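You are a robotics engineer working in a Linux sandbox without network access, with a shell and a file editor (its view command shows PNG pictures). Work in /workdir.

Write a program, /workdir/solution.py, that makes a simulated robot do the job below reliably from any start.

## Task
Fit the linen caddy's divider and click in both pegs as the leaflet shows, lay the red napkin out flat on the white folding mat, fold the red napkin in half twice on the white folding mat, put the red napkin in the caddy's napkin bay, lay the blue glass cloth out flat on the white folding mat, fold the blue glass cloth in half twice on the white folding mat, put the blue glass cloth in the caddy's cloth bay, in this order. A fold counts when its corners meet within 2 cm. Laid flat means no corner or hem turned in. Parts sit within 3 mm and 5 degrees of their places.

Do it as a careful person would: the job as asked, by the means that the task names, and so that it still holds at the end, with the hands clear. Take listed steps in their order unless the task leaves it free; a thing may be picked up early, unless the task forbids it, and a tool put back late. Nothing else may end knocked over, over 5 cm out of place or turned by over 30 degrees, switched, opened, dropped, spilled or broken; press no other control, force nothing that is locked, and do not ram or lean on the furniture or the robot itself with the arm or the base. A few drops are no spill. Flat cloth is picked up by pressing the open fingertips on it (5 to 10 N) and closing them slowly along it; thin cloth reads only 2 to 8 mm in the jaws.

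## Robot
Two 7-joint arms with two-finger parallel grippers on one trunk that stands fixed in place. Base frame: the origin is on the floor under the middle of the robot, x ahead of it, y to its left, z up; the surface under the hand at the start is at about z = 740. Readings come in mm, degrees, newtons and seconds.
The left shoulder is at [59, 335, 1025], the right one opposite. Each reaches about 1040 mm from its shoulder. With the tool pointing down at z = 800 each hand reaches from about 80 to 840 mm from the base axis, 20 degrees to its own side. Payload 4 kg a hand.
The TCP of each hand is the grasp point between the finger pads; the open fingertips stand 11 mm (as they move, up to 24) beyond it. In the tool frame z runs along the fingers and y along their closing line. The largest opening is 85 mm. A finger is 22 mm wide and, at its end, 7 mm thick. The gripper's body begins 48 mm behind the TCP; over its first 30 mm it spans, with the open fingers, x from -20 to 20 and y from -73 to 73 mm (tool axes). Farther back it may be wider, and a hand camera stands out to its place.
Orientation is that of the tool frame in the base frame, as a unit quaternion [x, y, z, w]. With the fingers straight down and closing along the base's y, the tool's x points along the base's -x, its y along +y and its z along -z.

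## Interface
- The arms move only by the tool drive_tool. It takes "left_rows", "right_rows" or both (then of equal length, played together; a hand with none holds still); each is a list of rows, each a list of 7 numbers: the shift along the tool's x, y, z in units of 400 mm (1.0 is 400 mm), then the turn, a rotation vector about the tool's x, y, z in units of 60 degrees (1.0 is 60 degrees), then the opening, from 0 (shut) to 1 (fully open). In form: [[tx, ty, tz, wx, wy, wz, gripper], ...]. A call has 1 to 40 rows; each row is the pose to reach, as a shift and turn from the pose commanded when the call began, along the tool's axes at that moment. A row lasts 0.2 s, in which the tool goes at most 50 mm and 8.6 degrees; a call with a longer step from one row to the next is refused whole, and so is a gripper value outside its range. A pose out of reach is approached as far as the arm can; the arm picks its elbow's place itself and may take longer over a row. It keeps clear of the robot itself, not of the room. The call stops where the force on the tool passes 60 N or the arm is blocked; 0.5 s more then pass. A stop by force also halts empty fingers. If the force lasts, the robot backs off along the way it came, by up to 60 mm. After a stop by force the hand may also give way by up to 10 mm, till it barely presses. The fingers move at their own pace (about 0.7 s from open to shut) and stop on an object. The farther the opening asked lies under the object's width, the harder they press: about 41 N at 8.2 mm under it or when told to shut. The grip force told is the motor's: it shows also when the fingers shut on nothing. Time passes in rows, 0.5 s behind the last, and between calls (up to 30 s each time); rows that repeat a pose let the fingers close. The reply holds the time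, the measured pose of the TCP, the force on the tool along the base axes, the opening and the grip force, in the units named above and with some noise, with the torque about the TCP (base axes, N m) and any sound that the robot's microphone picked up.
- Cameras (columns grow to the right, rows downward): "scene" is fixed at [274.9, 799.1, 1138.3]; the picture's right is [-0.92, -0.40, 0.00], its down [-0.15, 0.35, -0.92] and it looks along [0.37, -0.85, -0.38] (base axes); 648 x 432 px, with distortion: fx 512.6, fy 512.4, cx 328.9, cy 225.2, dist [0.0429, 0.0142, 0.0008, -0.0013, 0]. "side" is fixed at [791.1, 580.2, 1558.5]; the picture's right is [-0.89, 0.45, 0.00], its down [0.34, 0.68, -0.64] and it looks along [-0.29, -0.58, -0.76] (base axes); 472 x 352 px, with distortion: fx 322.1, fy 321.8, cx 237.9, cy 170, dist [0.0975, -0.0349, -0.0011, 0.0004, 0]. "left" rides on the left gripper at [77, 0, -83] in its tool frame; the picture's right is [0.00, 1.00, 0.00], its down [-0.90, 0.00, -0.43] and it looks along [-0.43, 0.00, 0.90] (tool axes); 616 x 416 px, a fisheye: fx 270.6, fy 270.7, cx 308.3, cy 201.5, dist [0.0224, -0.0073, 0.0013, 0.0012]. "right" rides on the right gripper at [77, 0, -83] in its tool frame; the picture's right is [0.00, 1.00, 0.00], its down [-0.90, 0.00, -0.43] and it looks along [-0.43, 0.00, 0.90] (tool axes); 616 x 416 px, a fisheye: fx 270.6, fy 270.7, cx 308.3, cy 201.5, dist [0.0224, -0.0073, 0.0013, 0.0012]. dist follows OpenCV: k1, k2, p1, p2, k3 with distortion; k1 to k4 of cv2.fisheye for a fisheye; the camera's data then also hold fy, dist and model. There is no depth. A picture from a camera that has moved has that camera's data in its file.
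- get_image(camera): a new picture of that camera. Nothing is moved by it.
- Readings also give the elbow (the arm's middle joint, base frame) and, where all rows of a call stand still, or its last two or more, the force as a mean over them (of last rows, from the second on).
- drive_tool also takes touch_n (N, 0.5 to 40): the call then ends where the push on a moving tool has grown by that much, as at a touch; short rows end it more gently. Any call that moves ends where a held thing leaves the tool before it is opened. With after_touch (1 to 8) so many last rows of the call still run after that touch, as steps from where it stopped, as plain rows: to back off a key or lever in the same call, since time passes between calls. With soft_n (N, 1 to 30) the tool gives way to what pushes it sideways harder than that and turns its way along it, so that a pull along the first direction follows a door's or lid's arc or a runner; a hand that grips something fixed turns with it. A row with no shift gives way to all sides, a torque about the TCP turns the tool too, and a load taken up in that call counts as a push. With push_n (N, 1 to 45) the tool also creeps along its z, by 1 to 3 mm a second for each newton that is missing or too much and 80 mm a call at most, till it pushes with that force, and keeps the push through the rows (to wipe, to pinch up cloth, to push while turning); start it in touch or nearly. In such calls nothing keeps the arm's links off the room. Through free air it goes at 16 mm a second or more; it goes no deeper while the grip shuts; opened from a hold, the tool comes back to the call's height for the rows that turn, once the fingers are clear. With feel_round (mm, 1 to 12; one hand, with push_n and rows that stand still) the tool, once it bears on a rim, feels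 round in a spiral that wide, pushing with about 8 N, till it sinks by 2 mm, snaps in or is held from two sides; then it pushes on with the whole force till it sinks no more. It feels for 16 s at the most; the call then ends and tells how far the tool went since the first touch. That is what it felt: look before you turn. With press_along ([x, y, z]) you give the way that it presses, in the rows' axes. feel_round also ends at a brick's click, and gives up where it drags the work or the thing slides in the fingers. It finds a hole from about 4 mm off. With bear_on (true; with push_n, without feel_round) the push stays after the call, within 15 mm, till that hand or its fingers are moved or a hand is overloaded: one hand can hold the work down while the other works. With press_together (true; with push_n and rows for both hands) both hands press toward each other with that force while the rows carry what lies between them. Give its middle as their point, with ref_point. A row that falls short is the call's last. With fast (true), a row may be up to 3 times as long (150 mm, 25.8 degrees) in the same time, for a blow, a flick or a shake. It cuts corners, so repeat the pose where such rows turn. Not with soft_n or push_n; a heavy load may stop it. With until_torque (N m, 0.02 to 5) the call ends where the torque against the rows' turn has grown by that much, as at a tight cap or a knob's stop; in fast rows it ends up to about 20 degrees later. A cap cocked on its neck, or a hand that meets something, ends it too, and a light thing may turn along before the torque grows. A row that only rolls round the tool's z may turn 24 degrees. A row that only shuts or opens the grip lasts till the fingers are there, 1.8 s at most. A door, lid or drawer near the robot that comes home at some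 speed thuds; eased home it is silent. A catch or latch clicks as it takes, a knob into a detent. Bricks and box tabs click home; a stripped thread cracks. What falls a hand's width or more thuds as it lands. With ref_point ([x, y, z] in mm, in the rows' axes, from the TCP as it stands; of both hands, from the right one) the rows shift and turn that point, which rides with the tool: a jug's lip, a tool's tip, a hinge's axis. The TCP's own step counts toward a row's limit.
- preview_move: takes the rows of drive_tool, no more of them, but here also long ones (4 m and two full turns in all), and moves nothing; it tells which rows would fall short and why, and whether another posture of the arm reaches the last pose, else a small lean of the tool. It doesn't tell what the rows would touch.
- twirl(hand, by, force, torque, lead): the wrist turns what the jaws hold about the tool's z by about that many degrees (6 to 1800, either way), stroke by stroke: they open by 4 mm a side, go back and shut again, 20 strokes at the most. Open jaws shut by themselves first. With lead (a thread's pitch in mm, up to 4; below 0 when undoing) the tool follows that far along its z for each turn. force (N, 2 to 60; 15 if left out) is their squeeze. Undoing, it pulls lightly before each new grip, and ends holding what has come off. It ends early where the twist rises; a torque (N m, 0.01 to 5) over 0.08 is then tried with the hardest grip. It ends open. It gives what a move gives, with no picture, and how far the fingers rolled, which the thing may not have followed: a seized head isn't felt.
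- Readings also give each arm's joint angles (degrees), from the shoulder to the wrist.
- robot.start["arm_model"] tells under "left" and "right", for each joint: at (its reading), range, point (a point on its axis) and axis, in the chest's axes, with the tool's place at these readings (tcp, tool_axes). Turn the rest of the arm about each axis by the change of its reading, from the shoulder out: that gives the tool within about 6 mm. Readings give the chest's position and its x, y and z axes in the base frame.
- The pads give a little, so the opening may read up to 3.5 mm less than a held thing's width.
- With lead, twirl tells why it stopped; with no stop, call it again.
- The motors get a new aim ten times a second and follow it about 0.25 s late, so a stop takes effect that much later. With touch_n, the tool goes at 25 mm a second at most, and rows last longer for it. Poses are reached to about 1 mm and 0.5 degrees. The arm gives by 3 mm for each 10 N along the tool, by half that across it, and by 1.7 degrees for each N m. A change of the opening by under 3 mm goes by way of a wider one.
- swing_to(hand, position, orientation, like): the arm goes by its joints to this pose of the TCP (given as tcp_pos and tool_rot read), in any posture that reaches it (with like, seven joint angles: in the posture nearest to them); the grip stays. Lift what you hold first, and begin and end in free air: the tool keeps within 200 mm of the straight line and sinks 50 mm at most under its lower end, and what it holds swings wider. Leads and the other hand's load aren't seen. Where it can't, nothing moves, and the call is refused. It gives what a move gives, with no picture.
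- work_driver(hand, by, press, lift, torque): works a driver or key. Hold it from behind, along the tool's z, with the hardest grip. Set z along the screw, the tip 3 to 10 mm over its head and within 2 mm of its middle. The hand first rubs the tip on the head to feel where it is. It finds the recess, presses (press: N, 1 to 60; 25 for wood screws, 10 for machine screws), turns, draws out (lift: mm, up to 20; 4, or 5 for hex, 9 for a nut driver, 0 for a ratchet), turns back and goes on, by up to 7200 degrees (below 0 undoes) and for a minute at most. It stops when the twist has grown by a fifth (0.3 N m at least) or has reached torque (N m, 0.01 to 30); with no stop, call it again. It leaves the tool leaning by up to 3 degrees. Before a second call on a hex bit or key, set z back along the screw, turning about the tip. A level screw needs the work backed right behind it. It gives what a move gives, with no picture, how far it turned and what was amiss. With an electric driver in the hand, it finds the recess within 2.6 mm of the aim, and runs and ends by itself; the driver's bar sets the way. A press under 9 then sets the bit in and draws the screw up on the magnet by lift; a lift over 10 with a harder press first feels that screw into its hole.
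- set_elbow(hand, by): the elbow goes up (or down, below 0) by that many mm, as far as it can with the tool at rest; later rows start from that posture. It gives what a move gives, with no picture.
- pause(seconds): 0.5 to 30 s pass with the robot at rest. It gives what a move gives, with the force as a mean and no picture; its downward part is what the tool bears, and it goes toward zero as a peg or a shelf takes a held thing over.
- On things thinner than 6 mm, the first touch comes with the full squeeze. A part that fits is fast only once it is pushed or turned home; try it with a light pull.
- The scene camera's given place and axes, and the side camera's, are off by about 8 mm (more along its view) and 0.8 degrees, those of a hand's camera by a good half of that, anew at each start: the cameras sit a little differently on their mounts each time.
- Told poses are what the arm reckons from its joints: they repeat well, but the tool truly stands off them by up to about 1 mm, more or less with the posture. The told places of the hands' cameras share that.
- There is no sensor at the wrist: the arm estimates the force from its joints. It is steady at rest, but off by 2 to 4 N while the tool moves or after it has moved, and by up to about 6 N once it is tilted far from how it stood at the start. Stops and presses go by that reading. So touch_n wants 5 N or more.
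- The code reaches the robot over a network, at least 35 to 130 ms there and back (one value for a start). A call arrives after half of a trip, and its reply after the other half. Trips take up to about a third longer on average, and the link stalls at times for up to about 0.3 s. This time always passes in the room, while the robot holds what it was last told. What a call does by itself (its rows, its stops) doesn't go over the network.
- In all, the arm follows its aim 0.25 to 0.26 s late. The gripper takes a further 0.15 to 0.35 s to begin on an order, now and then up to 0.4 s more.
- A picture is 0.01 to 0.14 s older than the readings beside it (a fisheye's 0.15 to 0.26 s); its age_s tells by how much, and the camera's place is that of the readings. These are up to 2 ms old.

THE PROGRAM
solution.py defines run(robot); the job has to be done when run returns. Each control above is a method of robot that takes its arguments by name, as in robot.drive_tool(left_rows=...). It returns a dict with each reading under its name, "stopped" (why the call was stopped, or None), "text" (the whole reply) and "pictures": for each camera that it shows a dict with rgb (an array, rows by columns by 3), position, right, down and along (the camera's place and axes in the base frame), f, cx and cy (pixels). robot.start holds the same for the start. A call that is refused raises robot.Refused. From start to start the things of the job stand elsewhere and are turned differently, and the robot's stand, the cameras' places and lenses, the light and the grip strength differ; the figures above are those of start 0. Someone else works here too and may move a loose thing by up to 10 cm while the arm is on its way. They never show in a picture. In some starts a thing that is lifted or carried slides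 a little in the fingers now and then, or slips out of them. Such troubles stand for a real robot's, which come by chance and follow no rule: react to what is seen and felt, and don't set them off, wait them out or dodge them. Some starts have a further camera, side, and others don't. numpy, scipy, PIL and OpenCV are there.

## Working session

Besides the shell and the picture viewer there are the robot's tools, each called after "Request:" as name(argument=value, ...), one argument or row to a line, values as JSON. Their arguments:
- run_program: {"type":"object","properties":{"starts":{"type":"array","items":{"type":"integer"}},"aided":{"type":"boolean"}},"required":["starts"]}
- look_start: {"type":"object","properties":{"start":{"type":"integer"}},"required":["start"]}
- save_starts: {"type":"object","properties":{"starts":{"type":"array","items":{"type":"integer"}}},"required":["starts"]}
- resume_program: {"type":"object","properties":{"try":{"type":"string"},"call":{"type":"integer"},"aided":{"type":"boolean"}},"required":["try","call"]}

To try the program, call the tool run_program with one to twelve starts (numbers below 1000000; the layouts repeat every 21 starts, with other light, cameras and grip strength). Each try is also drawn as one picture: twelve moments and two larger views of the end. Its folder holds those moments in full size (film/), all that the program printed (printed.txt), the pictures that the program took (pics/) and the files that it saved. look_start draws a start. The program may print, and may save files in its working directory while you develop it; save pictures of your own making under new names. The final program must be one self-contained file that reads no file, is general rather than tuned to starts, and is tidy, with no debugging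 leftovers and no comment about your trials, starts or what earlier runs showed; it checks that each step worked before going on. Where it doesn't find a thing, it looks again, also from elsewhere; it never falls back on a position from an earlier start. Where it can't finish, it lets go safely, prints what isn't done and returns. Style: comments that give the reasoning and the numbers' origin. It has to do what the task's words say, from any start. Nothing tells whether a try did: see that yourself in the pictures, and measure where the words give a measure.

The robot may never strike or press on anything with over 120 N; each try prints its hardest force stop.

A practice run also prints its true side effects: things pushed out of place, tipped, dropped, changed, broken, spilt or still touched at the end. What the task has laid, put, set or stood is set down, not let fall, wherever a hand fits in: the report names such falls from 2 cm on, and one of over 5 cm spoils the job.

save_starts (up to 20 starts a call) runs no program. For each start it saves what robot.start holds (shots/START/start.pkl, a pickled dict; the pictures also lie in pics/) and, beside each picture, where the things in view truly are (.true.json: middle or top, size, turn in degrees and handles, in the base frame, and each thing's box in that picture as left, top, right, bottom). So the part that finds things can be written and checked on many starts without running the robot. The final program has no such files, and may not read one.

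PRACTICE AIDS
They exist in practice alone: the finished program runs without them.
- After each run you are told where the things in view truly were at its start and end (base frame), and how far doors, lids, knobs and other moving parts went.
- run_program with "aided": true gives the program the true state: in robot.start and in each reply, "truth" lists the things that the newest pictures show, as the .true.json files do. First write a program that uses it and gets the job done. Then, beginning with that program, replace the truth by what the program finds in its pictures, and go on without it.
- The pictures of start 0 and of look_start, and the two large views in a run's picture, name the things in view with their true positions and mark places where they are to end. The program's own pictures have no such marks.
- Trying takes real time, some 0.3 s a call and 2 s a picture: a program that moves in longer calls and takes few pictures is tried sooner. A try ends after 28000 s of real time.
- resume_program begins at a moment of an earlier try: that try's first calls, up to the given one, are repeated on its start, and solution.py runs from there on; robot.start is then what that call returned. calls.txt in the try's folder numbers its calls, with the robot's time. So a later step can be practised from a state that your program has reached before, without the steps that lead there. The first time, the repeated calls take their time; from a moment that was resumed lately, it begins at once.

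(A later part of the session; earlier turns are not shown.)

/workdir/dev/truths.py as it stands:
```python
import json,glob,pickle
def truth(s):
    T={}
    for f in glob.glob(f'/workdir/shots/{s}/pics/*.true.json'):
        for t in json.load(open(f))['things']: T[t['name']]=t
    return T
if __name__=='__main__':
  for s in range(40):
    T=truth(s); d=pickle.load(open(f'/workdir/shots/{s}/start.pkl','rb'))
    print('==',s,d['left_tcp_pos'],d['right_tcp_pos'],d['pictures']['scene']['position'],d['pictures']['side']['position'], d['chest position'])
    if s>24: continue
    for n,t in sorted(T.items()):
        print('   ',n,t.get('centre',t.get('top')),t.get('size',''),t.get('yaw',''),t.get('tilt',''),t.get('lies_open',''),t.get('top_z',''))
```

```bash
cd /workdir; ls runs | grep ^048; cat dev/rows.py; ls runs/048_start758; cat runs/048_start758/log.txt | cut -c1-220 | head -90
```

```text
048_start1000
048_start758
048_start780
048_start804
048_start827
048_start853
048_start879
048_start902
048_start905
048_start927
048_start951
048_start974
"""rows.py scale RUN... : one row of (whole) look sketches per run -> view/a.png"""
import sys,glob,cv2,numpy as np,re
sc=float(sys.argv[1]); rows=[]
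for r in sys.argv[2:]:
    log=open('/workdir/runs/%s/log.txt'%r).read()
    ok=[int(m.group(1)) for m in re.finditer(r'LOOK (\d+) \w+ area.*whole True',log)]
    ims=[cv2.resize(cv2.imread('/workdir/runs/%s/look%02d.jpg'%(r,k))[20:500,20:500],None,fx=sc,fy=sc,interpolation=cv2.INTER_AREA) for k in ok]
    for im,k in zip(ims,ok): cv2.putText(im,'%s:%d'%(r.split('start')[1],k),(2,im.shape[0]-4),0,0.5,(0,0,0),2)
    rows.append(ims)
n=min(max(map(len,rows)),int(1900/(480*sc))); out=[]
for ims in rows:
    for a in range(0,len(ims),n):
        part=ims[a:a+n]; out.append(np.hstack(part+[np.zeros_like(ims[0])]*(n-len(part))))
cv2.imwrite('/workdir/view/a.png',np.vstack(out))
bench.pkl
calls.txt
film
film.png
jaw02.pkl
jaw03.pkl
jaw04.pkl
jaw05.pkl
jaw06.pkl
jaw07.pkl
jaw08.pkl
jaw09.pkl
jaw10.pkl
jaw11.pkl
log.txt
look01.jpg
look01.pkl
look02.jpg
look02.pkl
look03.jpg
look03.pkl
look04.jpg
look04.pkl
look05.jpg
look05.pkl
look06.jpg
look06.pkl
look07.jpg
look07.pkl
look08.jpg
look08.pkl
look09.jpg
look09.pkl
look10.jpg
look10.pkl
pics
printed.txt
solution.py
empty {'left': 0.0, 'right': 0.0}
mount left [ 0.2 -1.4  3.6 -0.3  0.4  0.1]
mount right [-0.3  0.3 -1.9  0.1 -0.1 -0.1]
mat [497.2 -36.2 742.   -0.1   0.   90. ] 0.73
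sockets 0.43 [436.9 362.1 780. ] [636.  361.6 780. ] 2
red {'short': 10, 'back': 6, 'drag_x': -30, 'until': 330, 'tipW': 30, 'wider': 9, 'press': 14, 'xcost': 0, 'stow': 'spine', 'spineW': 44, 'second': [(0, 36, 3, 45, 10, 5), (0, 45, 3.5, 30, 22, 5)], 'wipes': 0}
LOOK 1 red area 0.25 box [161.7 186.3] whole True
  TRUTH  t=42 [[-27, -303, -1], [-124, -211, -1], [-130, -255, -1], [-55, -339, -1]] open 0.25 top 71 d [133, 44, 112, 45, 113, 145]
   q hover {'l': [-14, 18, 17, 103, -9, 50, 15], 'r': [-15, 37, -7, 106, 2, 38, 32]}
 MOVE drag [0.8] [('c3', 43, 33, 'z-1')]
  pinched [('r', 'W42', 'lean0', 2.3)]  r:c0[9, -31, -15] r:c3[-36, -10, -14]
LOOK 2 red area 0.32 box [147.  249.9] whole False
  TRUTH  t=72 [[-1, -120, 0], [23, 40, 2], [-45, 32, 8], [-68, -145, 1]] open 0.34 top 42 d [162, 69, 179, 71, 159, 207]
LOOK 3 red area 0.34 box [146.5 263.8] whole True
  TRUTH  t=76 [[-1, -120, 0], [23, 40, 2], [-45, 32, 8], [-68, -145, 1]] open 0.34 top 42 d [162, 69, 179, 71, 159, 207]
 MOVE pair 0.54 [0.95, 0.6] [('c1', -3, 0, 'z2'), ('c3', 97, -30, 'z1')]
   q hover {'l': [37, 49, 4, 80, -6, 50, -32], 'r': [4, 36, -6, 109, 2, 37, -142]}
  pinched [('l', 'W30', 'lean0', 0.8), ('r', 'W48', 'lean0', 3.2)]  l:c1[-5, 0, 6] r:c3[-28, 52, -14]
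  pinched [('l', 'W39', 'lean0', 1.6)]  l:c1[-8, -1, 13]
 249:0.0 260:-0.1 269:-0.4 279:0.7 289:1.6 298:2.4 308:3.7  TRUTH hanging span 301 t=104 [[-1, -106, 256], [0, 150, 341], [-21, 11, 154], [-11, -182, 230]] open 0.18 top 353 d [270, 234, 208, 80, 157, 351]
  held 22 misses [33.4 33.4]
  lays [(0, 8.0), (180, 23.0)] flip to -1.0 False
  TRUTH down  l:c1[-10, 0, 12] r:c0[11, 50, -36] t=111 [[37, -132, 1], [99, 129, 18], [-92, -4, 16], [-14, -192, 2]] open 0.51 top 34 d [269, 234, 204, 79, 183, 341]
   q  {'l': [20, 76, 25, 33, -38, 102, -138], 'r': [-1, 63, -5, 60, -16, 77, -131]}
LOOK 4 red area 0.56 box [294.7 239.2] whole True
  TRUTH  t=122 [[38, -133, 1], [158, 90, 6], [-91, -4, 16], [-12, -192, -1]] open 0.55 top 31 d [254, 267, 204, 78, 183, 330]
 MOVE pair 0.69 [0.8, 0.6] [('c1', -7, -9, 'z6'), ('c0', 84, 47, 'z1')]
   elbow right 26 dt 1.7 [1, 48, -12, 82, 5, 51, 3]
   q hover {'l': [22, 62, -8, 49, 4, 70, 22], 'r': [1, 48, -12, 82, 5, 51, 3]}
  pinched [('l', 'W42', 'lean0', 2.0), ('r', 'W48', 'lean0', 2.3)]  l:c1[-3, -1, 3] r:c0[-49, -60, -15]
 257:0.0 267:0.5 275:0.9 285:2.1 295:3.3  TRUTH hanging span 289 t=144 [[10, -85, 229], [-1, 149, 326], [-32, 11, 145], [-6, -205, 251]] open 0.2 top 344 d [254, 229, 242, 123, 135, 362]
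  held 13 misses [12.4 12.4]
  lays [(0, 16.0), (180, 51.0)] flip to -1.0 False
  TRUTH down  l:c1[-3, 0, 3] r:c0[2, -63, -26] t=152 [[91, -99, 16], [136, 141, 11], [-56, 13, 16], [68, -206, -1]] open 0.56 top 28 d [245, 231, 253, 110, 186, 354]
   q  {'l': [12, 63, -8, 54, -5, 70, 31], 'r': [-6, 70, -23, 48, -2, 80, 40]}
LOOK 5 red area 0.60 box [261.3 279.5] whole True
  TRUTH  t=161 [[90, -97, 19], [157, 130, 3], [-56, 13, 16], [68, -206, -1]] open 0.58 top 23 d [238, 244, 253, 112, 184, 348]
 MOVE pair 0.70 [0.8, 0.93] [('c1', 10, -10, 'z3'), ('c2', 0, 0, 'z16')]
   q hover {'l': [17, 61, -5, 52, -1, 69, 15], 'r': [46, 41, 10, 98, -6, 40, -143]}
  pinched [('l', 'W42', 'lean0', 8.1), ('r', 'W30', 'lean0', 1.6)]  l:c1[-13, -3, -1] r:c2[2, 1, 15]
 231:0.0 242:0.5 251:1.9 260:5.7  TRUTH hanging span 251 t=182 [[-54, 95, 71], [-1, 116, 333], [0, -136, 338], [11, -121, 55]] open 0.08 top 344 d [268, 253, 283, 227, 357, 366]
  held 22 misses [16.7 16.7]
  lays [(0, 8.0), (180, 21.0)] flip to 1.0 False
  TRUTH down  l:c1[-16, 0, 1] r:c2[3, 0, 16] t=190 [[-98, 158, 14], [143, 115, 10], [134, -133, 23], [-140, -117, 1]] open 0.85 top 35 d [245, 249, 276, 279, 373, 367]
   q  {'l': [15, 69, 17, 47, -40, 84, -132], 'r': [9, 67, 16, 51, -38, 84, -125]}
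LOOK 6 red area 0.89 box [290.9 291.6] whole True
  TRUTH  t=201 [[-98, 156, 15], [149, 113, 7], [151, -135, 1], [-139, -117, 1]] open 0.87 top 33 d [251, 249, 291, 277, 384, 370]
  flat? gaps [5.7 0.6 1.4 3.7] waves 26 short 32 area 0.89
 MOVE pair 0.70 [0.95, 0.95] [('c0', 1, 6, 'z15'), ('c3', -3, 2, 'z1')]
   q hover {'l': [32, 32, 0, 117, -2, 28, -70], 'r': [21, 30, -2, 123, -16, 27, -58]}
  pinched [('l', 'W30', 'lean0', 1.6), ('r', 'W30', 'lean-7', 1.6)]  l:c0[7, -5, -3] r:c3[-2, 5, -8]
 259:0.0 268:1.1 277:2.1 286:4.9  TRUTH hanging span 278 t=220 [[-5, 142, 319], [19, 112, 58], [-2, -157, 49], [-6, -135, 320]] open 0.05 top 339 d [263, 271, 271, 278, 403, 361]
  held 12 misses [0.3 0.3]
  lays [(0, 16.0), (180, 134.0)] flip to 1.0 True
  TRUTH down  l:c0[2, -9, -1] r:c3[-1, 7, -7] t=227 [[129, 134, 11], [-119, 140, 3], [-141, -145, 7], [132, -131, 6]] open 0.95 top 20 d [249, 286, 274, 266, 389, 370]
   q  {'l': [20, 73, 20, 33, -30, 93, -142], 'r': [8, 68, 15, 49, -36, 85, -125]}
LOOK 7 red area 0.98 box [299.  300.6] whole True
  TRUTH  t=238 [[149, 148, 1], [-117, 141, 3], [-137, -146, 7], [139, -127, 14]] open 0.96 top 15 d [267, 288, 277, 276, 411, 372]
  flat? gaps [ 4.   0.  14.2  7.9] waves 17 short 7 area 0.98
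 STROKE [ 152.6 -144.2] 14.174349130626245
LOOK 8 red area 0.98 box [292.  302.9] whole True
  TRUTH  t=249 [[182, 113, -1], [-87, 104, 2], [-96, -189, 5], [176, -165, 12]] open 0.96 top 13 d [270, 294, 274, 279, 411, 377]
  flat? gaps [ 4.8  0.9 18.7  5.9] waves 15 short 9 area 0.98
 MOVE pair 0.70 [0.95, 0.95] [('c1', -3, 2, 'z2'), ('c2', -3, 0, 'z5')]
   q hover {'l': [37, 36, 0, 109, -1, 32, -80], 'r': [6, 31, -3, 122, -20, 28, -34]}
  pinched [('l', 'W30', 'lean0', 1.6), ('r', 'W30', 'lean-7', 0.0)]  l:c1[4, 0, 4] r:c2[0, 5, -9]
  pinched [('r', 'W39', 'lean-8', 0.0)]  r:c2[1, 3, -10]
  pinched [('r', 'W48', 'lean-7', 0.0)]  r:c2[0, 1, -11]
Laying out the red cloth: the fingers missed the cloth.
LOOK 9 red area 0.98 box [294.  301.6] whole True
  TRUTH  t=286 [[182, 113, -1], [-82, 98, 1], [-99, -187, 4], [176, -165, 12]] open 0.97 top 13 d [265, 286, 276, 279, 412, 369]
  flat? gaps [11.9  0.6 15.5  6.3] waves 14 short 5 area 0.98
 MOVE pair 0.61 [0.95, 0.95] [('c0', -4, -12, 'z-1'), ('c3', 8, -4, 'z12')]
   q hover {'l': [30, 67, 26, 42, -27, 77, -146], 'r': [17, 60, 21, 56, -25, 72, -132]}
  pinched [('l', 'W30', 'lean0', 0.0), ('r', 'W30', 'lean0', 1.6)]  l:c0[3, 21, -8] r:c3[-6, 0, 18]
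  pinched [('l', 'W39', 'lean0', 1.6)]  l:c0[8, 0, 15]
 284:0.0 289:3.9  TRUTH hanging span 283 t=322 [[-1, 162, 335], [-2, 120, 63], [-16, -162, 56], [-1, -144, 345]] open 0.07 top 345 d [275, 283, 289, 307, 428, 386]
  held 12 misses [4.8 4.8]
  lays [(0, 116.0), (180, 34.0)] flip to -1.0 True
  TRUTH down  l:c0[13, 1, 16] r:c3[-7, 0, 19] t=331 [[-121, 150, 21], [118, 125, 12], [131, -160, 1], [-144, -151, 31]] open 0.95 top 31 d [241, 286, 277, 303, 401, 382]
   q  {'l': [-9, 51, -53, 119, -129, -34, 58], 'r': [-37, 50, -38, 135, -48, 10, 17]}
travel: an arm is wound up
LOOK 10 red area 0.99 box [312.9 297.5] whole True
  TRUTH  t=352 [[-155, 148, 14], [118, 125, 11], [130, -161, 1], [-163, -145, 1]] open 0.99 top 14 d [274, 287, 294, 294, 421, 391]
  flat? gaps [ 7.2  0.7 10.8  1.1] waves 15 short 3 area 0.99
SETBACK the red cloth won't lie flat
CHECKPOINT end t 352.0 real 797 cpu 14
```

```bash
cd /workdir; python3 dev/rows.py 0.42 048_start758 048_start780 048_start804 048_start827 048_start853 048_start879
```

```text
(no output)
```

View /workdir/view/a.png

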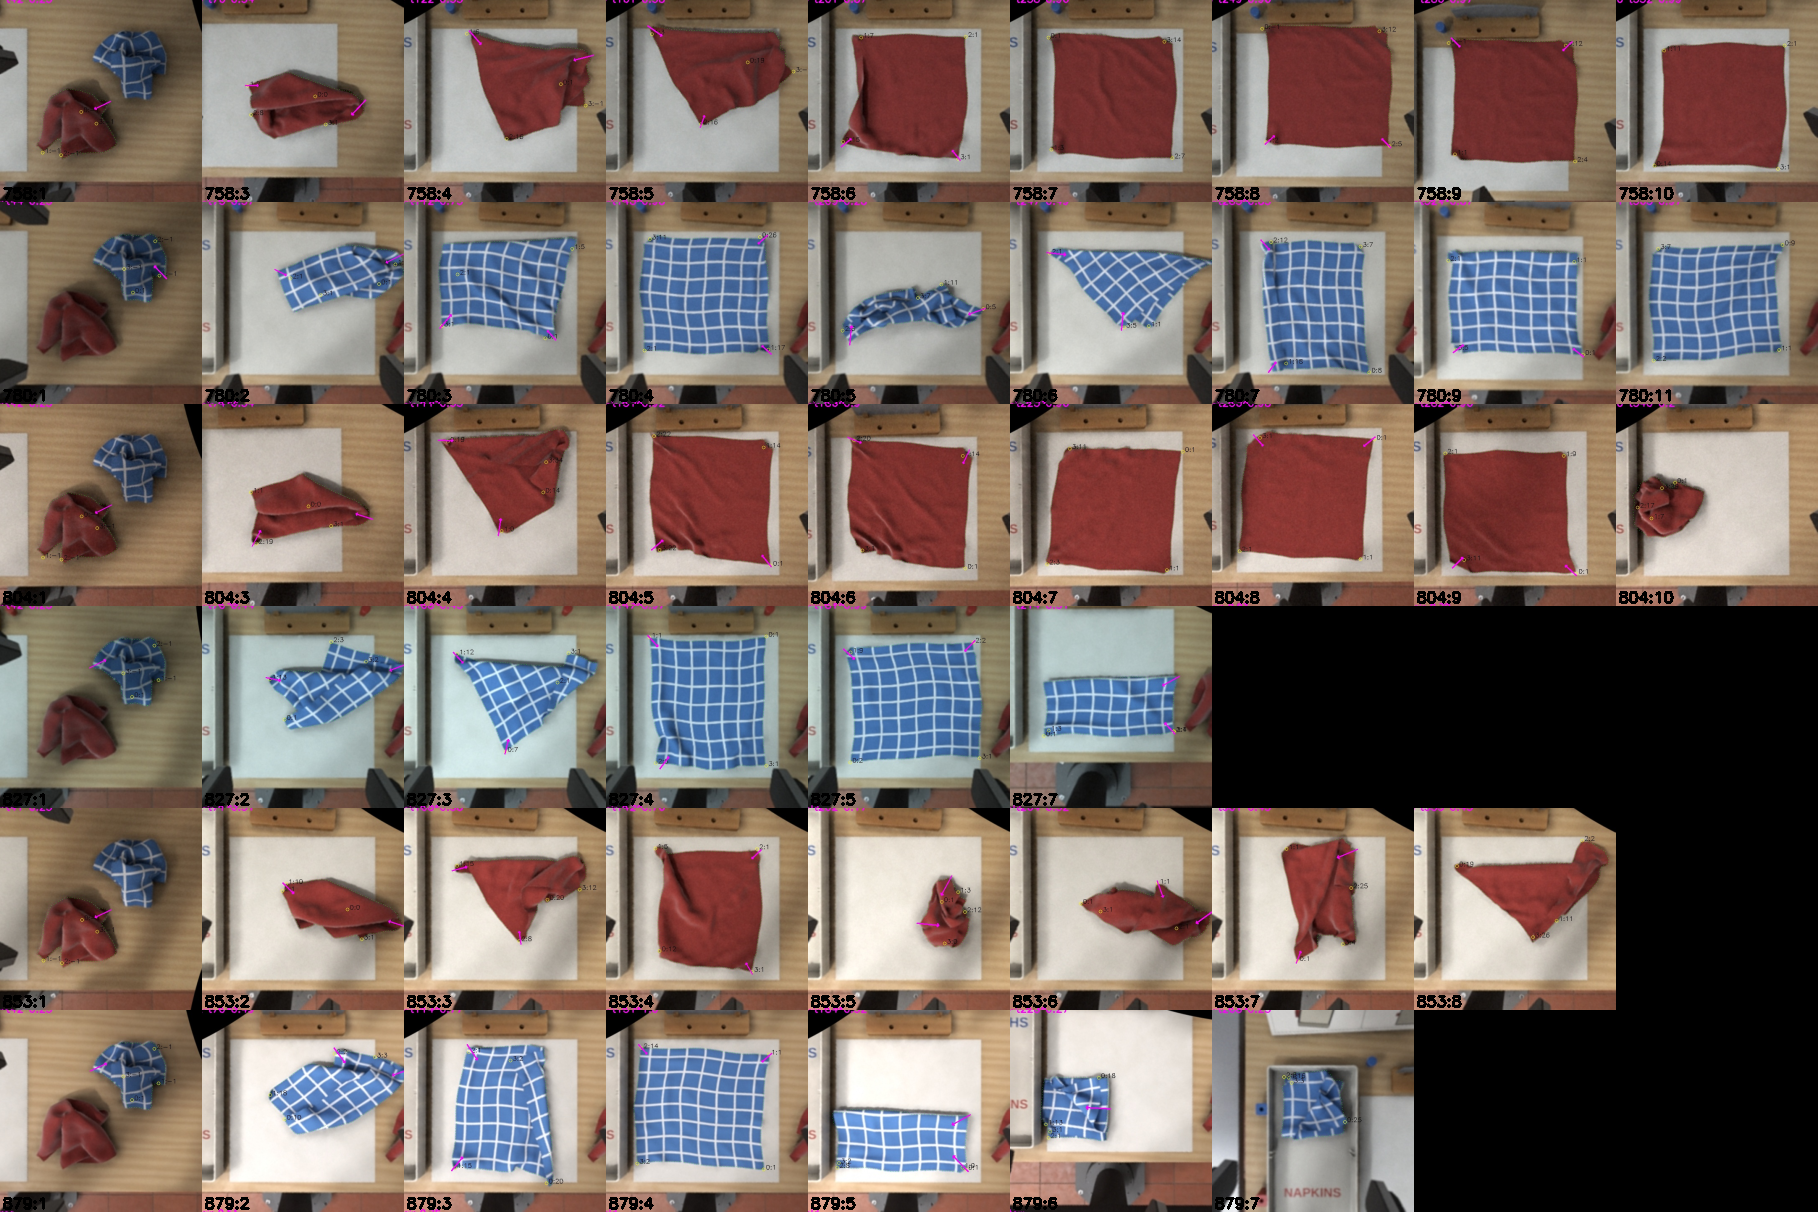

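```bash
cd /workdir/runs/048_start758; ls pics | grep -v json | tr '\n' ' '; python3 -c "
import cv2,numpy as np,glob
a=[cv2.resize(cv2.imread('look%02d.jpg'%k)[60:460,60:460],None,fx=1.5,fy=1.5,interpolation=cv2.INTER_CUBIC) for k in (7,8,10)]
s=sorted(glob.glob('pics/*scene.png'))[-3:]
b=[cv2.resize(cv2.imread(f)[40:340,170:470],(600,600),interpolation=cv2.INTER_CUBIC) for f in s]
cv2.imwrite('/workdir/view/a.png',np.vstack([np.hstack(a),np.hstack(b)]))"
```

```text
000_left.png 000_right.png 000_scene.png 000_side.png 008_left.png 009_right.png 012_left.png 013_right.png 015_left.png 016_right.png 019_right.png 035_right.png 037_right.png 049_left.png 050_right.png 061_scene.png 071_right.png 080_left.png 081_right.png 089_scene.png 098_right.png 105_left.png 106_right.png 113_scene.png 122_right.png 129_left.png 130_right.png 137_scene.png 146_right.png 152_right.png 169_right.png 180_left.png 181_right.png 185_scene.png 197_right.png 
```

View /workdir/view/a.png

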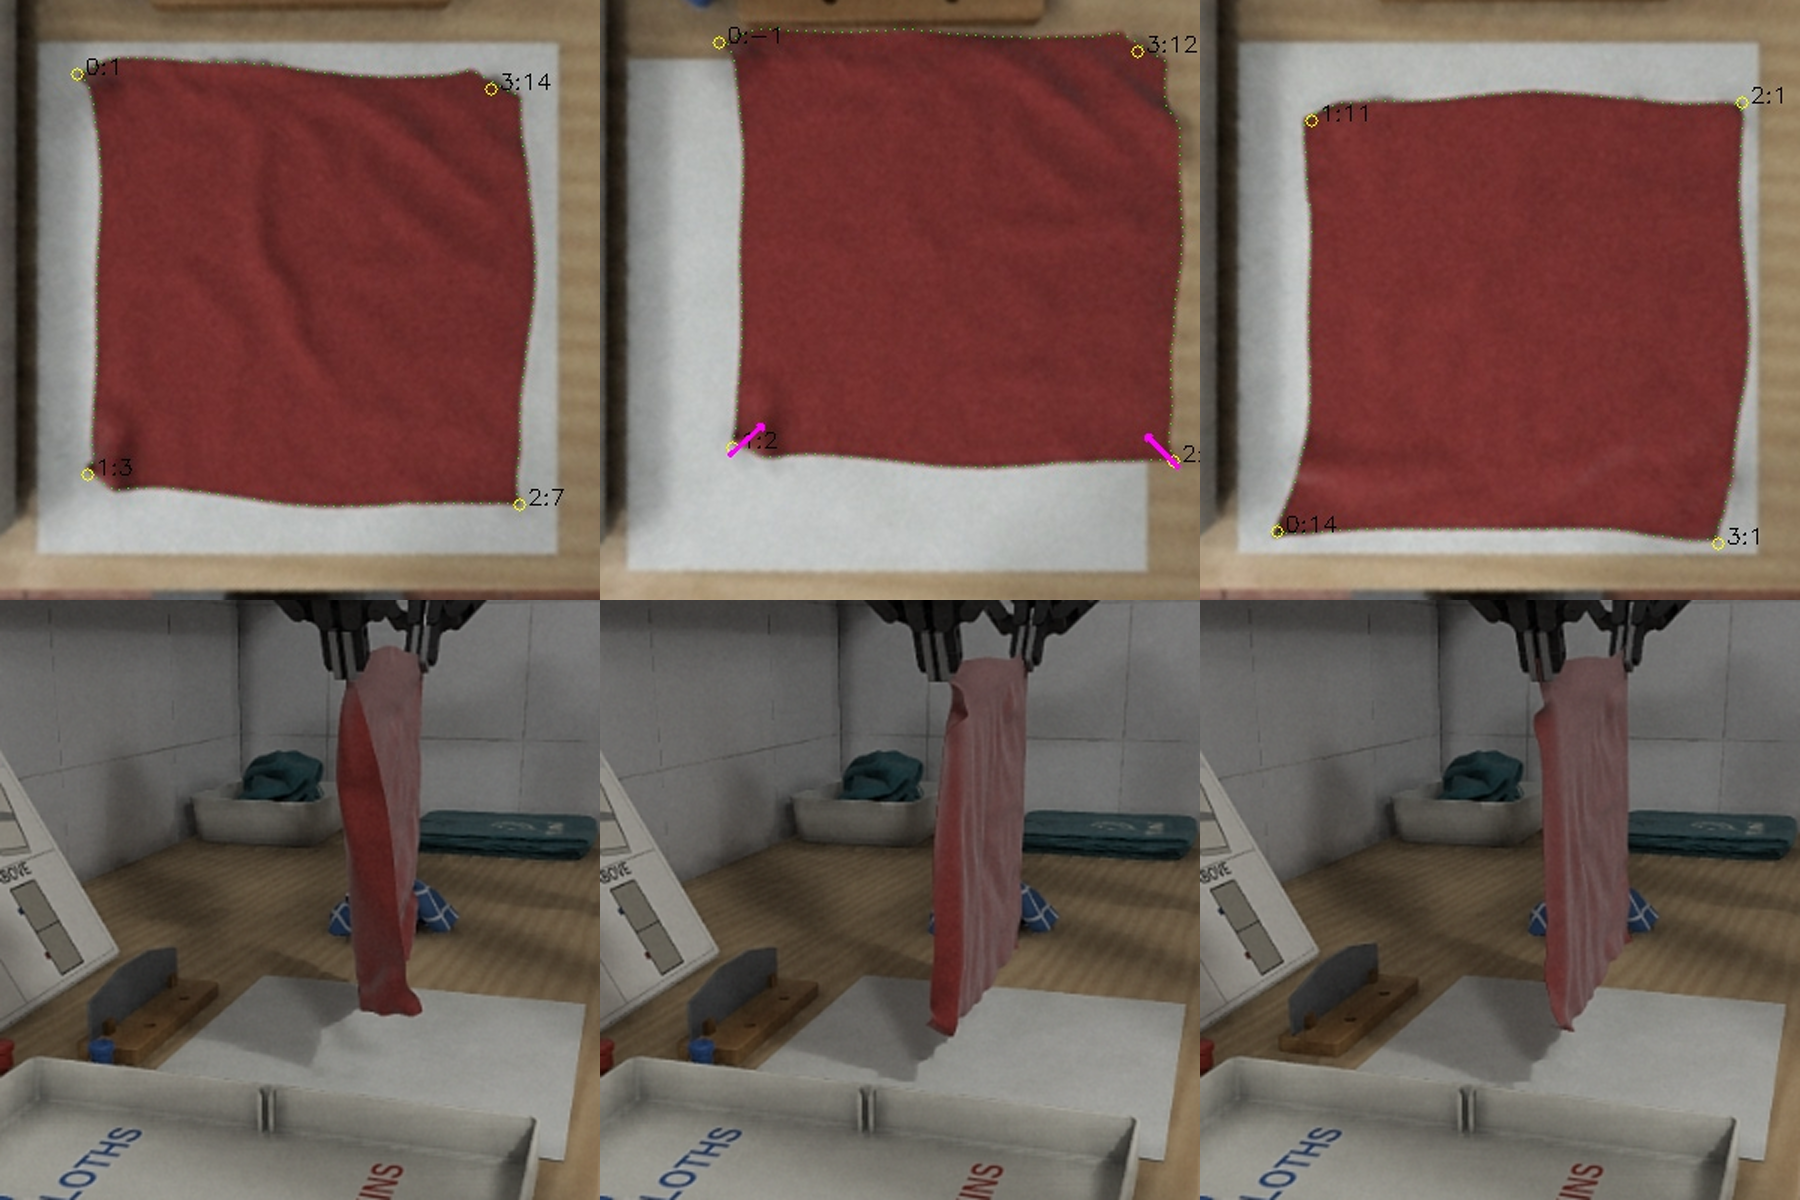

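```bash
cd /workdir; for r in 016 017 019; do d=$(ls -d runs/${r}_*|head -1); echo "== $d"; tail -n 32 $d/solution.py | cut -c1-230; cut -c1-200 $d/log.txt | tail -n 22; done; grep -n "def hem_pinch" -A22 runs/016*/solution.py | cut -c1-200 | head -50
```

```text
== runs/016_start2
    for h,(p,yaw) in P.items():
        l=lean_for(b,h,at(p,z+24),yaw); R=tool(yaw,l); Q[h]=(at(p,z)-tipoff(R,l),R); print(h,'lean',l)
    b.go({h:[(q+UP*50,R,w),(q+UP*14,R,w),(q+UP*4,R,w)] for h,(q,R) in Q.items()},rest=1)
    t0=b.state['time_s']
    sh=shift or {h:np.zeros(3) for h in P}
    gs=[w]*3+list(np.linspace(w,0,n+1))[1:]+[0]
    b.drive({h:[(b.place(h)+[0.3*(i%2),0,0]+sh[h]*(w-g)/2,b.axes(h),g) for i,g in enumerate(gs)] for h in P},push_n=push)
    for h in P: show(b,h,'pinch dt %.1f'%(b.state['time_s']-t0))
def arc(b,A,B,yaws,H,z0=742,zend=752,n=8):
    legs=[]
    for s in np.linspace(0,1,n+1)[1:]:
        z=z0+H*np.sin(np.pi*s)**0.8+(zend-z0)*s if s<1 else zend
        legs.append({h:ez(b,h,at(A[h]+(B[h]-A[h])*s,z),yaws[h][0]+(yaws[h][1]-yaws[h][0])*s) for h in A})
    return {h:[l[h] for l in legs] for h in A}
def run(robot):
    t0=time.time()
    b=resumed(robot); b.N=N='blue glass cloth'; m=M18
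    cs=corners(b,N); T(b,N)
    ex=unit(at(cs[0]+cs[1]-cs[2]-cs[3],0)); ey=np.cross(UP,ex); a=bearing(ex); S=55
    P={'left':(cs[0]-14*ex-S*ey,a+90),'right':(cs[1]-14*ex+S*ey,a-90)}
    b.move('right',[450,-250,950])
    press_close(b,P,34,shift={h:-ex*0.7 for h in P}); T(b,N); b.picture('left'); cs=corners(b,N)
    A={h:b.place(h) for h in P}; B={'left':cs[3]+34*ex-S*ey,'right':cs[2]+34*ex+S*ey}
    b.go(arc(b,A,B,{h:(P[h][1],)*2 for h in P},110),step=25,rest=1); T(b,N,'over'); show(b,'left'); show(b,'right'); b.picture('left')
    release(b,HANDS); T(b,N,'released'); look(b,m+[-60,40,0],'a'); b.picture('scene')
    cs=corners(b,N); t=truth(b,N); print(t)
    p=(cs[1]+cs[2])/2+72*ex+14*ey
    press_close(b,{'right':(p,a)},34,shift={'right':ey*0.7}); T(b,N); b.picture('right'); cs=corners(b,N)
    A={'right':b.place('right')}; B={'right':(cs[0]+cs[3])/2+72*ex-34*ey}
    b.go(arc(b,A,B,{'right':(a,a)},100,zend=758),step=25,rest=1); T(b,N,'over'); b.picture('right')
    release(b,['right']); T(b,N,'released'); look(b,m+[-60,90,0],'a'); b.picture('scene')
    print(time.time()-t0)
 t=114.5 ([[647, 106, 752], [637, -159, 753], [334, -166, 753], [345, 96, 750]], 0.98, 755.0)
left lean 0
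right lean 0
pinch dt 5.0 left t 126.2 p [626.4, 50.9, 767.7] F [-0.5, -1.1, 6.3] o 1.8 gf 44.7 q [32, 60, 14, 62, -14, 59, -109] 
pinch dt 5.0 right t 126.2 p [611.2, -103.7, 767.5] F [-0.1, 1.0, 6.1] o 2.1 gf 44.4 q [34, 56, 24, 73, -24, 55, -94] 
 t=126.2 ([[646, 104, 761], [635, -146, 759], [335, -167, 752], [346, 96, 749]], 0.96, 761.0)
over t=130.7 ([[372, 81, 785], [400, -135, 759], [335, -167, 752], [346, 96, 749]], 0.5, 785.0)
 left t 130.7 p [380.2, 42.3, 769.5] F [-1.7, 0.3, 0.4] o 1.8 gf 44.7 q [51, 40, 13, 110, -16, 32, -119] 
 right t 130.7 p [365.7, -111.7, 769.6] F [-0.4, 0.3, -0.1] o 2.1 gf 44.5 q [50, 37, 20, 120, -27, 27, -98] 
released t=133.1 ([[347, 93, 749], [339, -160, 749], [335, -167, 752], [346, 96, 749]], 0.52, 766.0)
LOOKa t=136.3 ([[347, 93, 749], [339, -160, 749], [335, -167, 752], [346, 96, 749]], 0.52, 766.0)
{'name': 'blue glass cloth', 'centre': [412.0, -35.0, 746.0], 'corners': [[337.0, 93.0, 743.0], [335.0, -167.0, 752.0], [484.0, -174.0, 743.0], [487.0, 101.0, 754.0]], 'top_z': 766.0, 'own_corners': [
right lean 0
pinch dt 3.4 right t 142.2 p [409.5, -138.4, 768.0] F [-1.1, -5.3, 7.7] o 8.0 gf 26.4 q [32, 38, 5, 116, -7, 27, -20] 
 t=142.2 ([[347, 93, 749], [345, -159, 752], [335, -167, 752], [346, 96, 749]], 0.51, 765.0)
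over t=146.6 ([[344, 92, 751], [351, 59, 753], [308, -92, 745], [346, 96, 749]], 0.34, 770.0)
released t=148.4 ([[344, 91, 751], [351, 59, 755], [309, -91, 745], [346, 96, 749]], 0.35, 769.0)
LOOKa t=150.1 ([[344, 91, 751], [351, 59, 755], [309, -91, 745], [346, 96, 749]], 0.35, 769.0)
69.26515507698059
== runs/017_start2
    b.go({h:[(q+UP*50,R,w),(q+UP*14,R,w),(q+UP*4,R,w)] for h,(q,R) in Q.items()},rest=1)
    t0=b.state['time_s']
    sh=shift or {h:np.zeros(3) for h in P}
    gs=[w]*3+list(np.linspace(w,0,n+1))[1:]+[0]
    b.drive({h:[(b.place(h)+[0.3*(i%2),0,0]+sh[h]*(w-g)/2,b.axes(h),g) for i,g in enumerate(gs)] for h in P},push_n=push)
    for h in P: show(b,h,'pinch dt %.1f'%(b.state['time_s']-t0))
def arc(b,A,B,yaws,H,z0=742,zend=752,n=8):
    legs=[]
    for s in np.linspace(0,1,n+1)[1:]:
        z=z0+H*np.sin(np.pi*s)**0.8+(zend-z0)*s if s<1 else zend
        legs.append({h:ez(b,h,at(A[h]+(B[h]-A[h])*s,z),yaws[h][0]+(yaws[h][1]-yaws[h][0])*s) for h in A})
    return {h:[l[h] for l in legs] for h in A}
def hem_pinch(b,P,w=44,out=8,tilt=6,n=11,push=7,z=742,keep=1.0):
    """P: hand->(edge point, inward unit, yaw). outer finger `out` outside the edge"""
    Q={}
    for h,(p,u,yaw) in P.items():
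        c=at(p,z)+u*(w/2-out); l=lean_for(b,h,at(c,z+24),yaw); R=turn(np.cross(u,UP),tilt)@tool(yaw,l); Q[h]=(c-tipoff(R,l),R)
    b.go({h:[(q+UP*50,R,w),(q+UP*14,R,w),(q+UP*5,R,w)] for h,(q,R) in Q.items()},rest=1)
    t0=b.state['time_s']
    gs=[w]*3+list(np.linspace(w,0,n+1))[1:]+[0]
    b.drive({h:[(b.place(h)+[0.3*(i%2),0,0]+keep*P[h][1]*(w-g)/2,b.axes(h),g) for i,g in enumerate(gs)] for h in P},push_n=push)
    for h in P: show(b,h,'pinch dt %.1f'%(b.state['time_s']-t0))
def run(robot):
    t0=time.time()
    b=resumed(robot); b.N=N='blue glass cloth'; m=M18
    cs=corners(b,N); T(b,N); ex=heading(-2); ey=np.cross(UP,ex); a=-2
    p=cs[2]+65*ex
    hem_pinch(b,{'right':(p,ey,a)}); T(b,N); b.picture('right'); cs=corners(b,N)
    A={'right':b.place('right')}; B={'right':cs[3]+65*ex-38*ey}
    b.go(arc(b,A,B,{'right':(a,a)},100,zend=758),step=25,rest=1); T(b,N,'over'); b.picture('right')
    release(b,['right']); T(b,N,'released'); look(b,m+[-60,90,0],'a'); b.picture('scene')
    print(time.time()-t0)
 t=136.4 ([[347, 93, 749], [339, -160, 749], [335, -167, 752], [346, 96, 749]], 0.52, 766.0)
pinch dt 3.5 right t 142.3 p [401.3, -138.3, 767.8] F [-1.4, -5.0, 5.3] o 3.5 gf 15.7 q [27, 36, 2, 120, -16, 22, -12] 
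 t=142.3 ([[347, 93, 749], [353, -156, 751], [356, -166, 744], [346, 96, 749]], 0.48, 769.0)
over t=146.5 ([[348, 90, 766], [349, 60, 772], [353, 41, 773], [346, 96, 749]], 0.28, 780.0)
released t=148.5 ([[348, 94, 757], [352, 80, 764], [347, 80, 764], [346, 96, 749]], 0.28, 779.0)
LOOKa t=150.3 ([[348, 94, 757], [352, 80, 764], [347, 80, 764], [346, 96, 749]], 0.28, 779.0)
35.208672285079956
== runs/019_start2
        z=742+H*np.sin(np.pi*s)**0.8+(zend-742)*s if s<1 else zend
        leg={}
        for h in B:
            R=turn(np.cross(UP,U[h]),pitch[h]*s)@R0[h]; leg[h]=(at(A[h]+(B[h]-A[h])*s,z)-22*R[:,2],R,None)
        legs.append(leg)
    b.go({h:[l[h] for l in legs] for h in B},step=25,rest=1); T(b,b.N,'over')
    for h in B: show(b,h)
    b.picture('left')
    P={h:b.place(h) for h in B}; R={h:b.axes(h) for h in B}
    b.drive({h:[(P[h]+U[h]*k*g/8,R[h],g) for k in (0,1,2,3,4,4)] for h in B}); T(b,b.N,'open')
    b.go({h:[(P[h]+U[h]*(g/2+wipe),None,None),(P[h]+U[h]*(g/2+wipe)+UP*50,None,None)] for h in B},step=12); T(b,b.N,'wiped')
    for h in B: show(b,h)
def fold2(b,m,S=28,w=44,out=8,d=36,lean=14,far_to_near=True,pitch=15,tilt=6):
    N=b.N; t=truth(b,N); q=np.array(t['corners'],float); q[:,2]=742; c=q.mean(0)
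    g=lambda sx,sy: max(q,key=lambda p:(p-c)@[sx,sy,0])
    s=1 if far_to_near else -1
    al,ar,bl,br=g(s,1),g(s,-1),g(-s,1),g(-s,-1); u=unit(bl+br-al-ar); e=unit(al-ar); e2=unit(bl-br); a=bearing(-s*u)
    b.go({'left':[(at(al+[0,60,0],900),tool(a+90,-lean),None)],'right':[(at(ar-[0,60,0],900),tool(a-90,-lean),None)]})
    hem_pinch2(b,{'left':(al-S*e,u,a+90,-lean),'right':(ar+S*e,u,a-90,-lean)},w=w,out=out,tilt=tilt); T(b,N); b.picture('scene')
    carry_over(b,{'left':bl-S*e2-d*u,'right':br+S*e2-d*u},110,758,{h:pitch+tilt for h in HANDS})
def run(robot):
    t0=time.time()
    b=resumed(robot); b.N=N='blue glass cloth'; m=M18
    cs=corners(b,N); T(b,N)
    ex=unit(at(cs[0]+cs[1]-cs[2]-cs[3],0)); ey=np.cross(UP,ex); a=bearing(ex); S=45
    b.move('right',[620,-200,950])
    hem_pinch2(b,{'right':(cs[1]-S*ex,ey,a,0),'left':(cs[2]+S*ex,ey,a,10)},w=38,out=6,tilt=3); T(b,N); cs=corners(b,N)
    carry_over(b,{'right':cs[0]-S*ex-35*ey,'left':cs[3]+S*ex-35*ey},95,751,{h:18 for h in HANDS})
    b.move('left',b.place('left')+[0,100,100]); look(b,m+[-20,90,0],'a'); b.picture('scene')
    b.go({'right':[(np.array([520,-150,1000.]),tool(-90,-14),None)]})
    fold2(b,m); b.move('left',b.place('left')+[0,100,100]); look(b,m+[-80,90,0],'a'); b.picture('scene')
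    t=truth(b,N); print(t); print(time.time()-t0)
 left t 127.7 p [385.4, 72.0, 770.2] F [2.6, -2.1, 3.6] o 7.3 gf 26.9 q [26, 36, -10, 129, 28, -1, -65] 
open t=130.7 ([[645, 118, 747], [631, 90, 770], [361, 102, 745], [344, 106, 749]], 0.51, 770.0)
SHORT ['row 1 (row 1: joint 4 at its end (1 is at the shoulder); short by 13.0 mm and 0.0 degrees)']
wiped t=131.4 ([[645, 118, 747], [630, 90, 770], [360, 113, 745], [345, 118, 749]], 0.51, 770.0)
 right t 131.4 p [599.5, 86.4, 769.0] F [0.1, -2.6, 1.9] o 20.3 gf 0.1 q [42, 86, 12, 1, -1, 103, -39] 
 left t 131.4 p [384.3, 92.1, 770.3] F [-2.2, -1.4, 0.5] o 20.3 gf 0.1 q [23, 35, -10, 131, 30, -3, -64] 
LOOKa t=135.8 ([[646, 117, 747], [635, 98, 753], [357, 116, 745], [346, 120, 749]], 0.51, 760.0)
left slack 95.3327730406154
right slack 77.13414824157144
pinch dt 3.6 left t 148.2 p [612.2, 80.4, 769.7] F [2.1, -5.1, 6.3] o 2.8 gf 13.5 q [5, 60, -24, 69, 6, 55, -110] 
pinch dt 3.6 right t 148.2 p [603.3, 8.2, 769.0] F [2.9, 0.3, 6.7] o 2.4 gf 13.0 q [34, 60, 21, 64, -39, 62, -96] 
 t=148.2 ([[626, 106, 754], [611, 89, 765], [357, 116, 745], [346, 120, 749]], 0.47, 765.0)
over t=152.6 ([[370, 130, 763], [361, 108, 771], [345, 115, 745], [346, 120, 749]], 0.27, 771.0)
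 left t 152.6 p [360.0, 99.4, 775.9] F [-2.2, -7.8, -0.4] o 2.8 gf 13.1 q [27, 34, -8, 140, 4, -14, -123] 
 right t 152.6 p [351.6, 16.6, 777.4] F [-0.5, 7.7, 1.2] o 2.4 gf 13.1 q [52, 36, 0, 126, -48, -4, -93] 
open t=156.4 ([[347, 125, 754], [346, 105, 767], [343, 115, 745], [346, 120, 749]], 0.27, 767.0)
wiped t=160.4 ([[346, 127, 747], [333, 107, 749], [341, 115, 745], [345, 120, 749]], 0.27, 766.0)
 left t 160.4 p [318.2, 102.3, 825.9] F [-1.7, -1.8, -0.7] o 19.6 gf 0.0 q [10, 26, -36, 143, -64, -13, -61] 
 right t 160.4 p [309.0, 18.2, 828.3] F [-1.3, -0.5, -0.9] o 19.6 gf 0.0 q [76, 27, 24, 129, -51, 8, -97] 
LOOKa t=166.2 ([[346, 127, 747], [333, 107, 749], [341, 115, 745], [345, 120, 749]], 0.27, 766.0)
{'name': 'blue glass cloth', 'centre': [408.0, 50.0, 748.0], 'corners': [[322.0, -10.0, 755.0], [475.0, -23.0, 754.0], [491.0, 114.0, 747.0], [346.0, 127.0, 747.0]], 'top_z': 766.0, 'own_corners': [[3
107.09523510932922
```

```bash
cd /workdir; cp -r src src_v5; grep -h -E "^(ONCE|TWICE|STOWED)" runs/04[5-8]*/log.txt | cut -c1-200; cat dev/fake.py; cat dev/mk.sh; cat dev/e38.py; grep -n "get_image" runs/048_start758/calls.txt | tail -12
```

```text
ONCE t=277 sides [147, 292, 160, 297] ERR [((0, 3), [-4, -12, 1]), ((1, 2), [-48, -2, 1])] z [1, 0, 1, 2] top 15
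TWICE t=315 sides [161, 135, 168, 152] SPREAD xy 52 3d 53 [[-2, 5], [30, -1], [-22, 5], [-6, -10]] z [1, 14, 23, 1] top 25
STOWED t=351 sides [158, 118, 174, 137] SPREAD xy 51 3d 51 [[12, 0], [2, 23], [-18, -23], [4, -1]] z [2, 16, 16, 3] top 45 in bay [-95. -85.] [47. 94.]
ONCE t=317 sides [145, 281, 140, 295] ERR [((0, 3), [9, 2, 0]), ((1, 2), [9, -7, -6])] z [1, 7, 1, 1] top 17
TWICE t=353 sides [154, 142, 131, 172] SPREAD xy 69 3d 73 [[-24, 18], [-2, 13], [2, 0], [25, -31]] z [5, 1, 1, 27] top 27
STOWED t=391 sides [152, 157, 121, 153] SPREAD xy 88 3d 94 [[32, 19], [12, -3], [6, -4], [-50, -11]] z [15, 12, 11, 47] top 47 in bay [-100.  -74.] [81. 70.]
ONCE t=380 sides [308, 128, 306, 137] ERR [((0, 1), [13, 0, -19]), ((3, 2), [-3, -11, -6])] z [20, 1, 4, 10] top 20
TWICE t=422 sides [165, 146, 143, 158] SPREAD xy 38 3d 38 [[-16, -11], [22, -4], [2, 5], [-8, 9]] z [3, 1, 18, 12] top 33
STOWED t=461 sides [171, 143, 136, 148] SPREAD xy 30 3d 37 [[-3, 17], [2, -13], [-8, -6], [8, 3]] z [3, 8, 31, 25] top 46 in bay [-66. -68.] [103.  77.]
ONCE t=214 sides [125, 301, 130, 303] ERR [((0, 1), [13, -12, 2]), ((3, 2), [0, -1, 3])] z [1, 3, 4, 1] top 20
ONCE t=184 sides [305, 133, 318, 139] ERR [((0, 1), [4, 9, 8]), ((3, 2), [-11, 4, 6])] z [1, 9, 8, 2] top 19
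TWICE t=228 sides [153, 150, 156, 140] SPREAD xy 187 3d 187 [[96, -90], [-16, 36], [-48, 30], [-32, 26]] z [18, 13, 1, 1] top 38
STOWED t=268 sides [161, 163, 155, 123] SPREAD xy 180 3d 182 [[-76, -102], [29, 32], [31, 44], [17, 26]] z [25, 16, 3, 3] top 43 in bay [-69. -84.] [96. 75.]
ONCE t=218 sides [298, 133, 301, 144] ERR [((0, 3), [6, 13, 7]), ((1, 2), [13, -2, 17])] z [1, 0, 17, 8] top 42
TWICE t=258 sides [136, 152, 142, 168] SPREAD xy 94 3d 94 [[23, -58], [-14, 17], [-16, 7], [7, 35]] z [7, 0, 16, 2] top 28
STOWED t=302 sides [146, 169, 158, 137] SPREAD xy 44 3d 44 [[-18, -8], [19, -16], [2, 0], [-4, 22]] z [3, 2, 15, 3] top 33 in bay [-95. -80.] [62. 81.]
ONCE t=301 sides [318, 122, 312, 150] ERR [((0, 1), [-4, 12, 3]), ((3, 2), [-15, 10, 8])] z [1, 4, 12, 4] top 32
"""A kinematic stand-in for the robot: checks that the planning code runs, and the poses' slack."""
import sys,pickle; sys.path.insert(0,'/workdir/dev')
import numpy as np, lib
from lib import *
from truths import truth as true_things
print=lib.print=lib._print
VERB=[True]
class Api:
    Refused=KeyError
    def __init__(s,start):
        s.start=pickle.load(open('/workdir/shots/%d/start.pkl'%start,'rb')); s.st=dict(s.start); s.worst=(1e9,1e9); s.bot=None
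    def drive_tool(s,left_rows=None,right_rows=None,**k):
        P={}
        for h,rows in (('left',left_rows),('right',right_rows)):
            p,R=np.array(s.st[h+'_tcp_pos']),Rotation.from_quat(s.st[h+'_tool_rot']).as_matrix()
            if rows is None: P[h]=[(p,R)]*40; continue
            P[h]=[(p+R@np.array(r[:3])*400,R@Rotation.from_rotvec(np.radians(np.array(r[3:6])*60)).as_matrix()) for r in rows]
            s.st[h+'_tcp_pos']=P[h][-1][0].tolist(); s.st[h+'_tool_rot']=Rotation.from_matrix(P[h][-1][1]).as_quat().tolist(); s.st[h+'_opening']=max(rows[-1][6]*85,2)
        sl=min(s.bot.arm[h].slack(*q) for h in P for q in P[h]); g=min(s.bot.gap(a,b) for a,b in zip(P['left'],P['right']))
        if sl<-10 and VERB[0]:
            import traceback
            h,k=min(((h,k) for h in P for k in range(len(P[h]))),key=lambda a:s.bot.arm[a[0]].slack(*P[a[0]][a[1]]))
            y,l=yaw_and_lean(P[h][k][1]); print('   slack',round(sl),h,k,len(P[h]),P[h][k][0].round(),round(y),l[:2].round(),[f.name+':%d'%f.lineno for f in traceback.extract_stack()[-5:-2]],s.bot.arm[h].posture(*P[h][k]).round())
        s.worst=(min(s.worst[0],sl),min(s.worst[1],g)); s.st['time_s']+=0.5+0.2*len(left_rows or right_rows)
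        return dict(s.st,stopped=None)
def fake(start):
    api=Api(start); b=Bench(api); api.bot=b.bot; t=true_things(start)
    b.mat=np.array(t['white folding mat']['top']); b.mat_axes=np.eye(3)
    b.caddy=Caddy(b.mat+[-61,399.2,38],b.mat+[139,399.2,38]); h=b.mat+[207,0,0]
    b.holder=[(h-[0,75,0],h+[0,75,0],35,HOLDER_TOP)]; b.colour='red'
    home(b); return b,api
def home(b):
    api=b.bot.api
    for h,pose in (('left',b.bot.parked('left')),('right',b.bot.viewing('right',b.mat,330))):
        api.st[h+'_tcp_pos']=pose[0].tolist(); api.st[h+'_tool_rot']=Rotation.from_matrix(pose[1]).as_quat().tolist()
    b.bot.state.update(api.st); api.worst=(1e9,1e9)
def rect(b,x0,x1,y0,y1):
    c=[b.on_mat(*p,744) for p in ((x0,y0),(x1,y0),(x1,y1),(x0,y1))]
    return Outline(np.concatenate([np.linspace(c[k-1],c[k],100,endpoint=False) for k in range(4)]),True)
#!/bin/bash
# mk.sh experiment.py -> solution.py (library + dev helpers + experiment); also dev/lib.py
cd /workdir
cat src/[1-8]*.py dev/devhead.py > dev/lib.py
[ -n "$1" ] && cat dev/lib.py "$1" > solution.py && python3 -m py_compile solution.py
exit 0
def test_pinch(bench, grips, poses, F):
    bot = bench.bot; out = {h: '' for h in grips}
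    def rel(tag):
        for h, g in grips.items():
            C = own(bench); k = int(length((C - g.edge)[:, :2]).argmin()); d = C[k] - at(g.edge, 742); t = bot.tips(h) - at(g.edge, 742)
            out[h] += ' %s(%.0f,%.0f|f %.0f,%.1f o%.1f)' % (tag, d @ g.inward, d[2], t @ g.inward - bot.opening(h) / 2, t[2], bot.opening(h))
    rel('0')
    bot.go({h: [(poses[h][0][0] + rise * UP, poses[h][0][1], g.width) for rise in (22, 4)] for h, g in grips.items()}, step=30, rest=1)
    widths = {h: bot.opening(h) for h in grips}
    shares = np.r_[0, 0, np.linspace(0, 1, 3 + int(max(widths.values()) / 5)), 1]
    r = bot.drive({h: [(bot.place(h) + (0.42 * widths[h] * share + 0.3 * (k % 2)) * g.inward, bot.axes(h), widths[h] * (1 - share)) for k, share in enumerate(shares)]
               for h, g in grips.items()}, push_n=F); rel('shut')
    for h in grips: out[h] += ' Fz%.0f' % bot.force(h)[2]
    bot.drive({h: [(bot.place(h) + rise * UP + rise / 2 * g.inward, bot.axes(h), 0) for rise in (7, 14, 14)] for h, g in grips.items()}); rel('up')
    bot.go({h: [(at(poses[h][0][0] - 4 * g.inward, poses[h][0][0][2] + 5), None, None)] for h, g in grips.items()}, step=12)
    release(bench, {h: -g.inward for h, g in grips.items()}, wipe=10); rel('rel')
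    for h in grips: print(' ', h[0], out[h], r['stopped'] or '')

def run(robot):
    bench = restored(robot, '035_start496'); bench.colour = 'blue'; bot = bench.bot; bot.picture('scene')
    for ks, F, W, th in (((2, 0), 16, 34, 3), ((2, 0), 16, 27, 3), ((2, 0), 7, 34, 4), ((3, 0), 7, 42, 3), ((3, 0), 24, 30, 2.5), ((2, 0), 12, 38, 3.5), ((2, 0), 7, 27, 2), ((3, 0), 12, 48, 2.5)):
        C = own(bench); grips = {}
        for h, k in zip(HANDS, ks):
            inward = unit(at(C.mean(0) - C[k], 0)); grips[h] = edge_grip(bench, at(C[k], 742) + 3 * inward, inward, W, 9, W * np.radians(th))
        poses = {h: list(hand_options(bench, h, [pinch_station(bench, g)], 1 if (h == 'left') == (ks[h == 'right'] in (1, 2)) else -1, 0)[11][1]) for h, g in grips.items()}
        hover(bench, grips, poses); print(ks, 'F', F, 'W', W, 'th', th, [round(lean_of(bot.axes(h)), 1) for h in HANDS], [round(np.degrees(np.arcsin(bot.axes(h)[:, 2] @ g.inward)), 1) for h, g in grips.items()])
        test_pinch(bench, grips, poses, F)
    see_cloth(bench, 'blue', bench.mat)
89:89 182.3 s get_image
97:97 201.5 s get_image
103:103 212.5 s get_image
104:104 212.7 s get_image
110:110 219.8 s get_image
118:118 238.4 s get_image
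123:123 249.5 s get_image
138:138 285.6 s get_image
147:147 316.6 s get_image
148:148 316.8 s get_image
152:152 322.6 s get_image
163:163 352.1 s get_image
```

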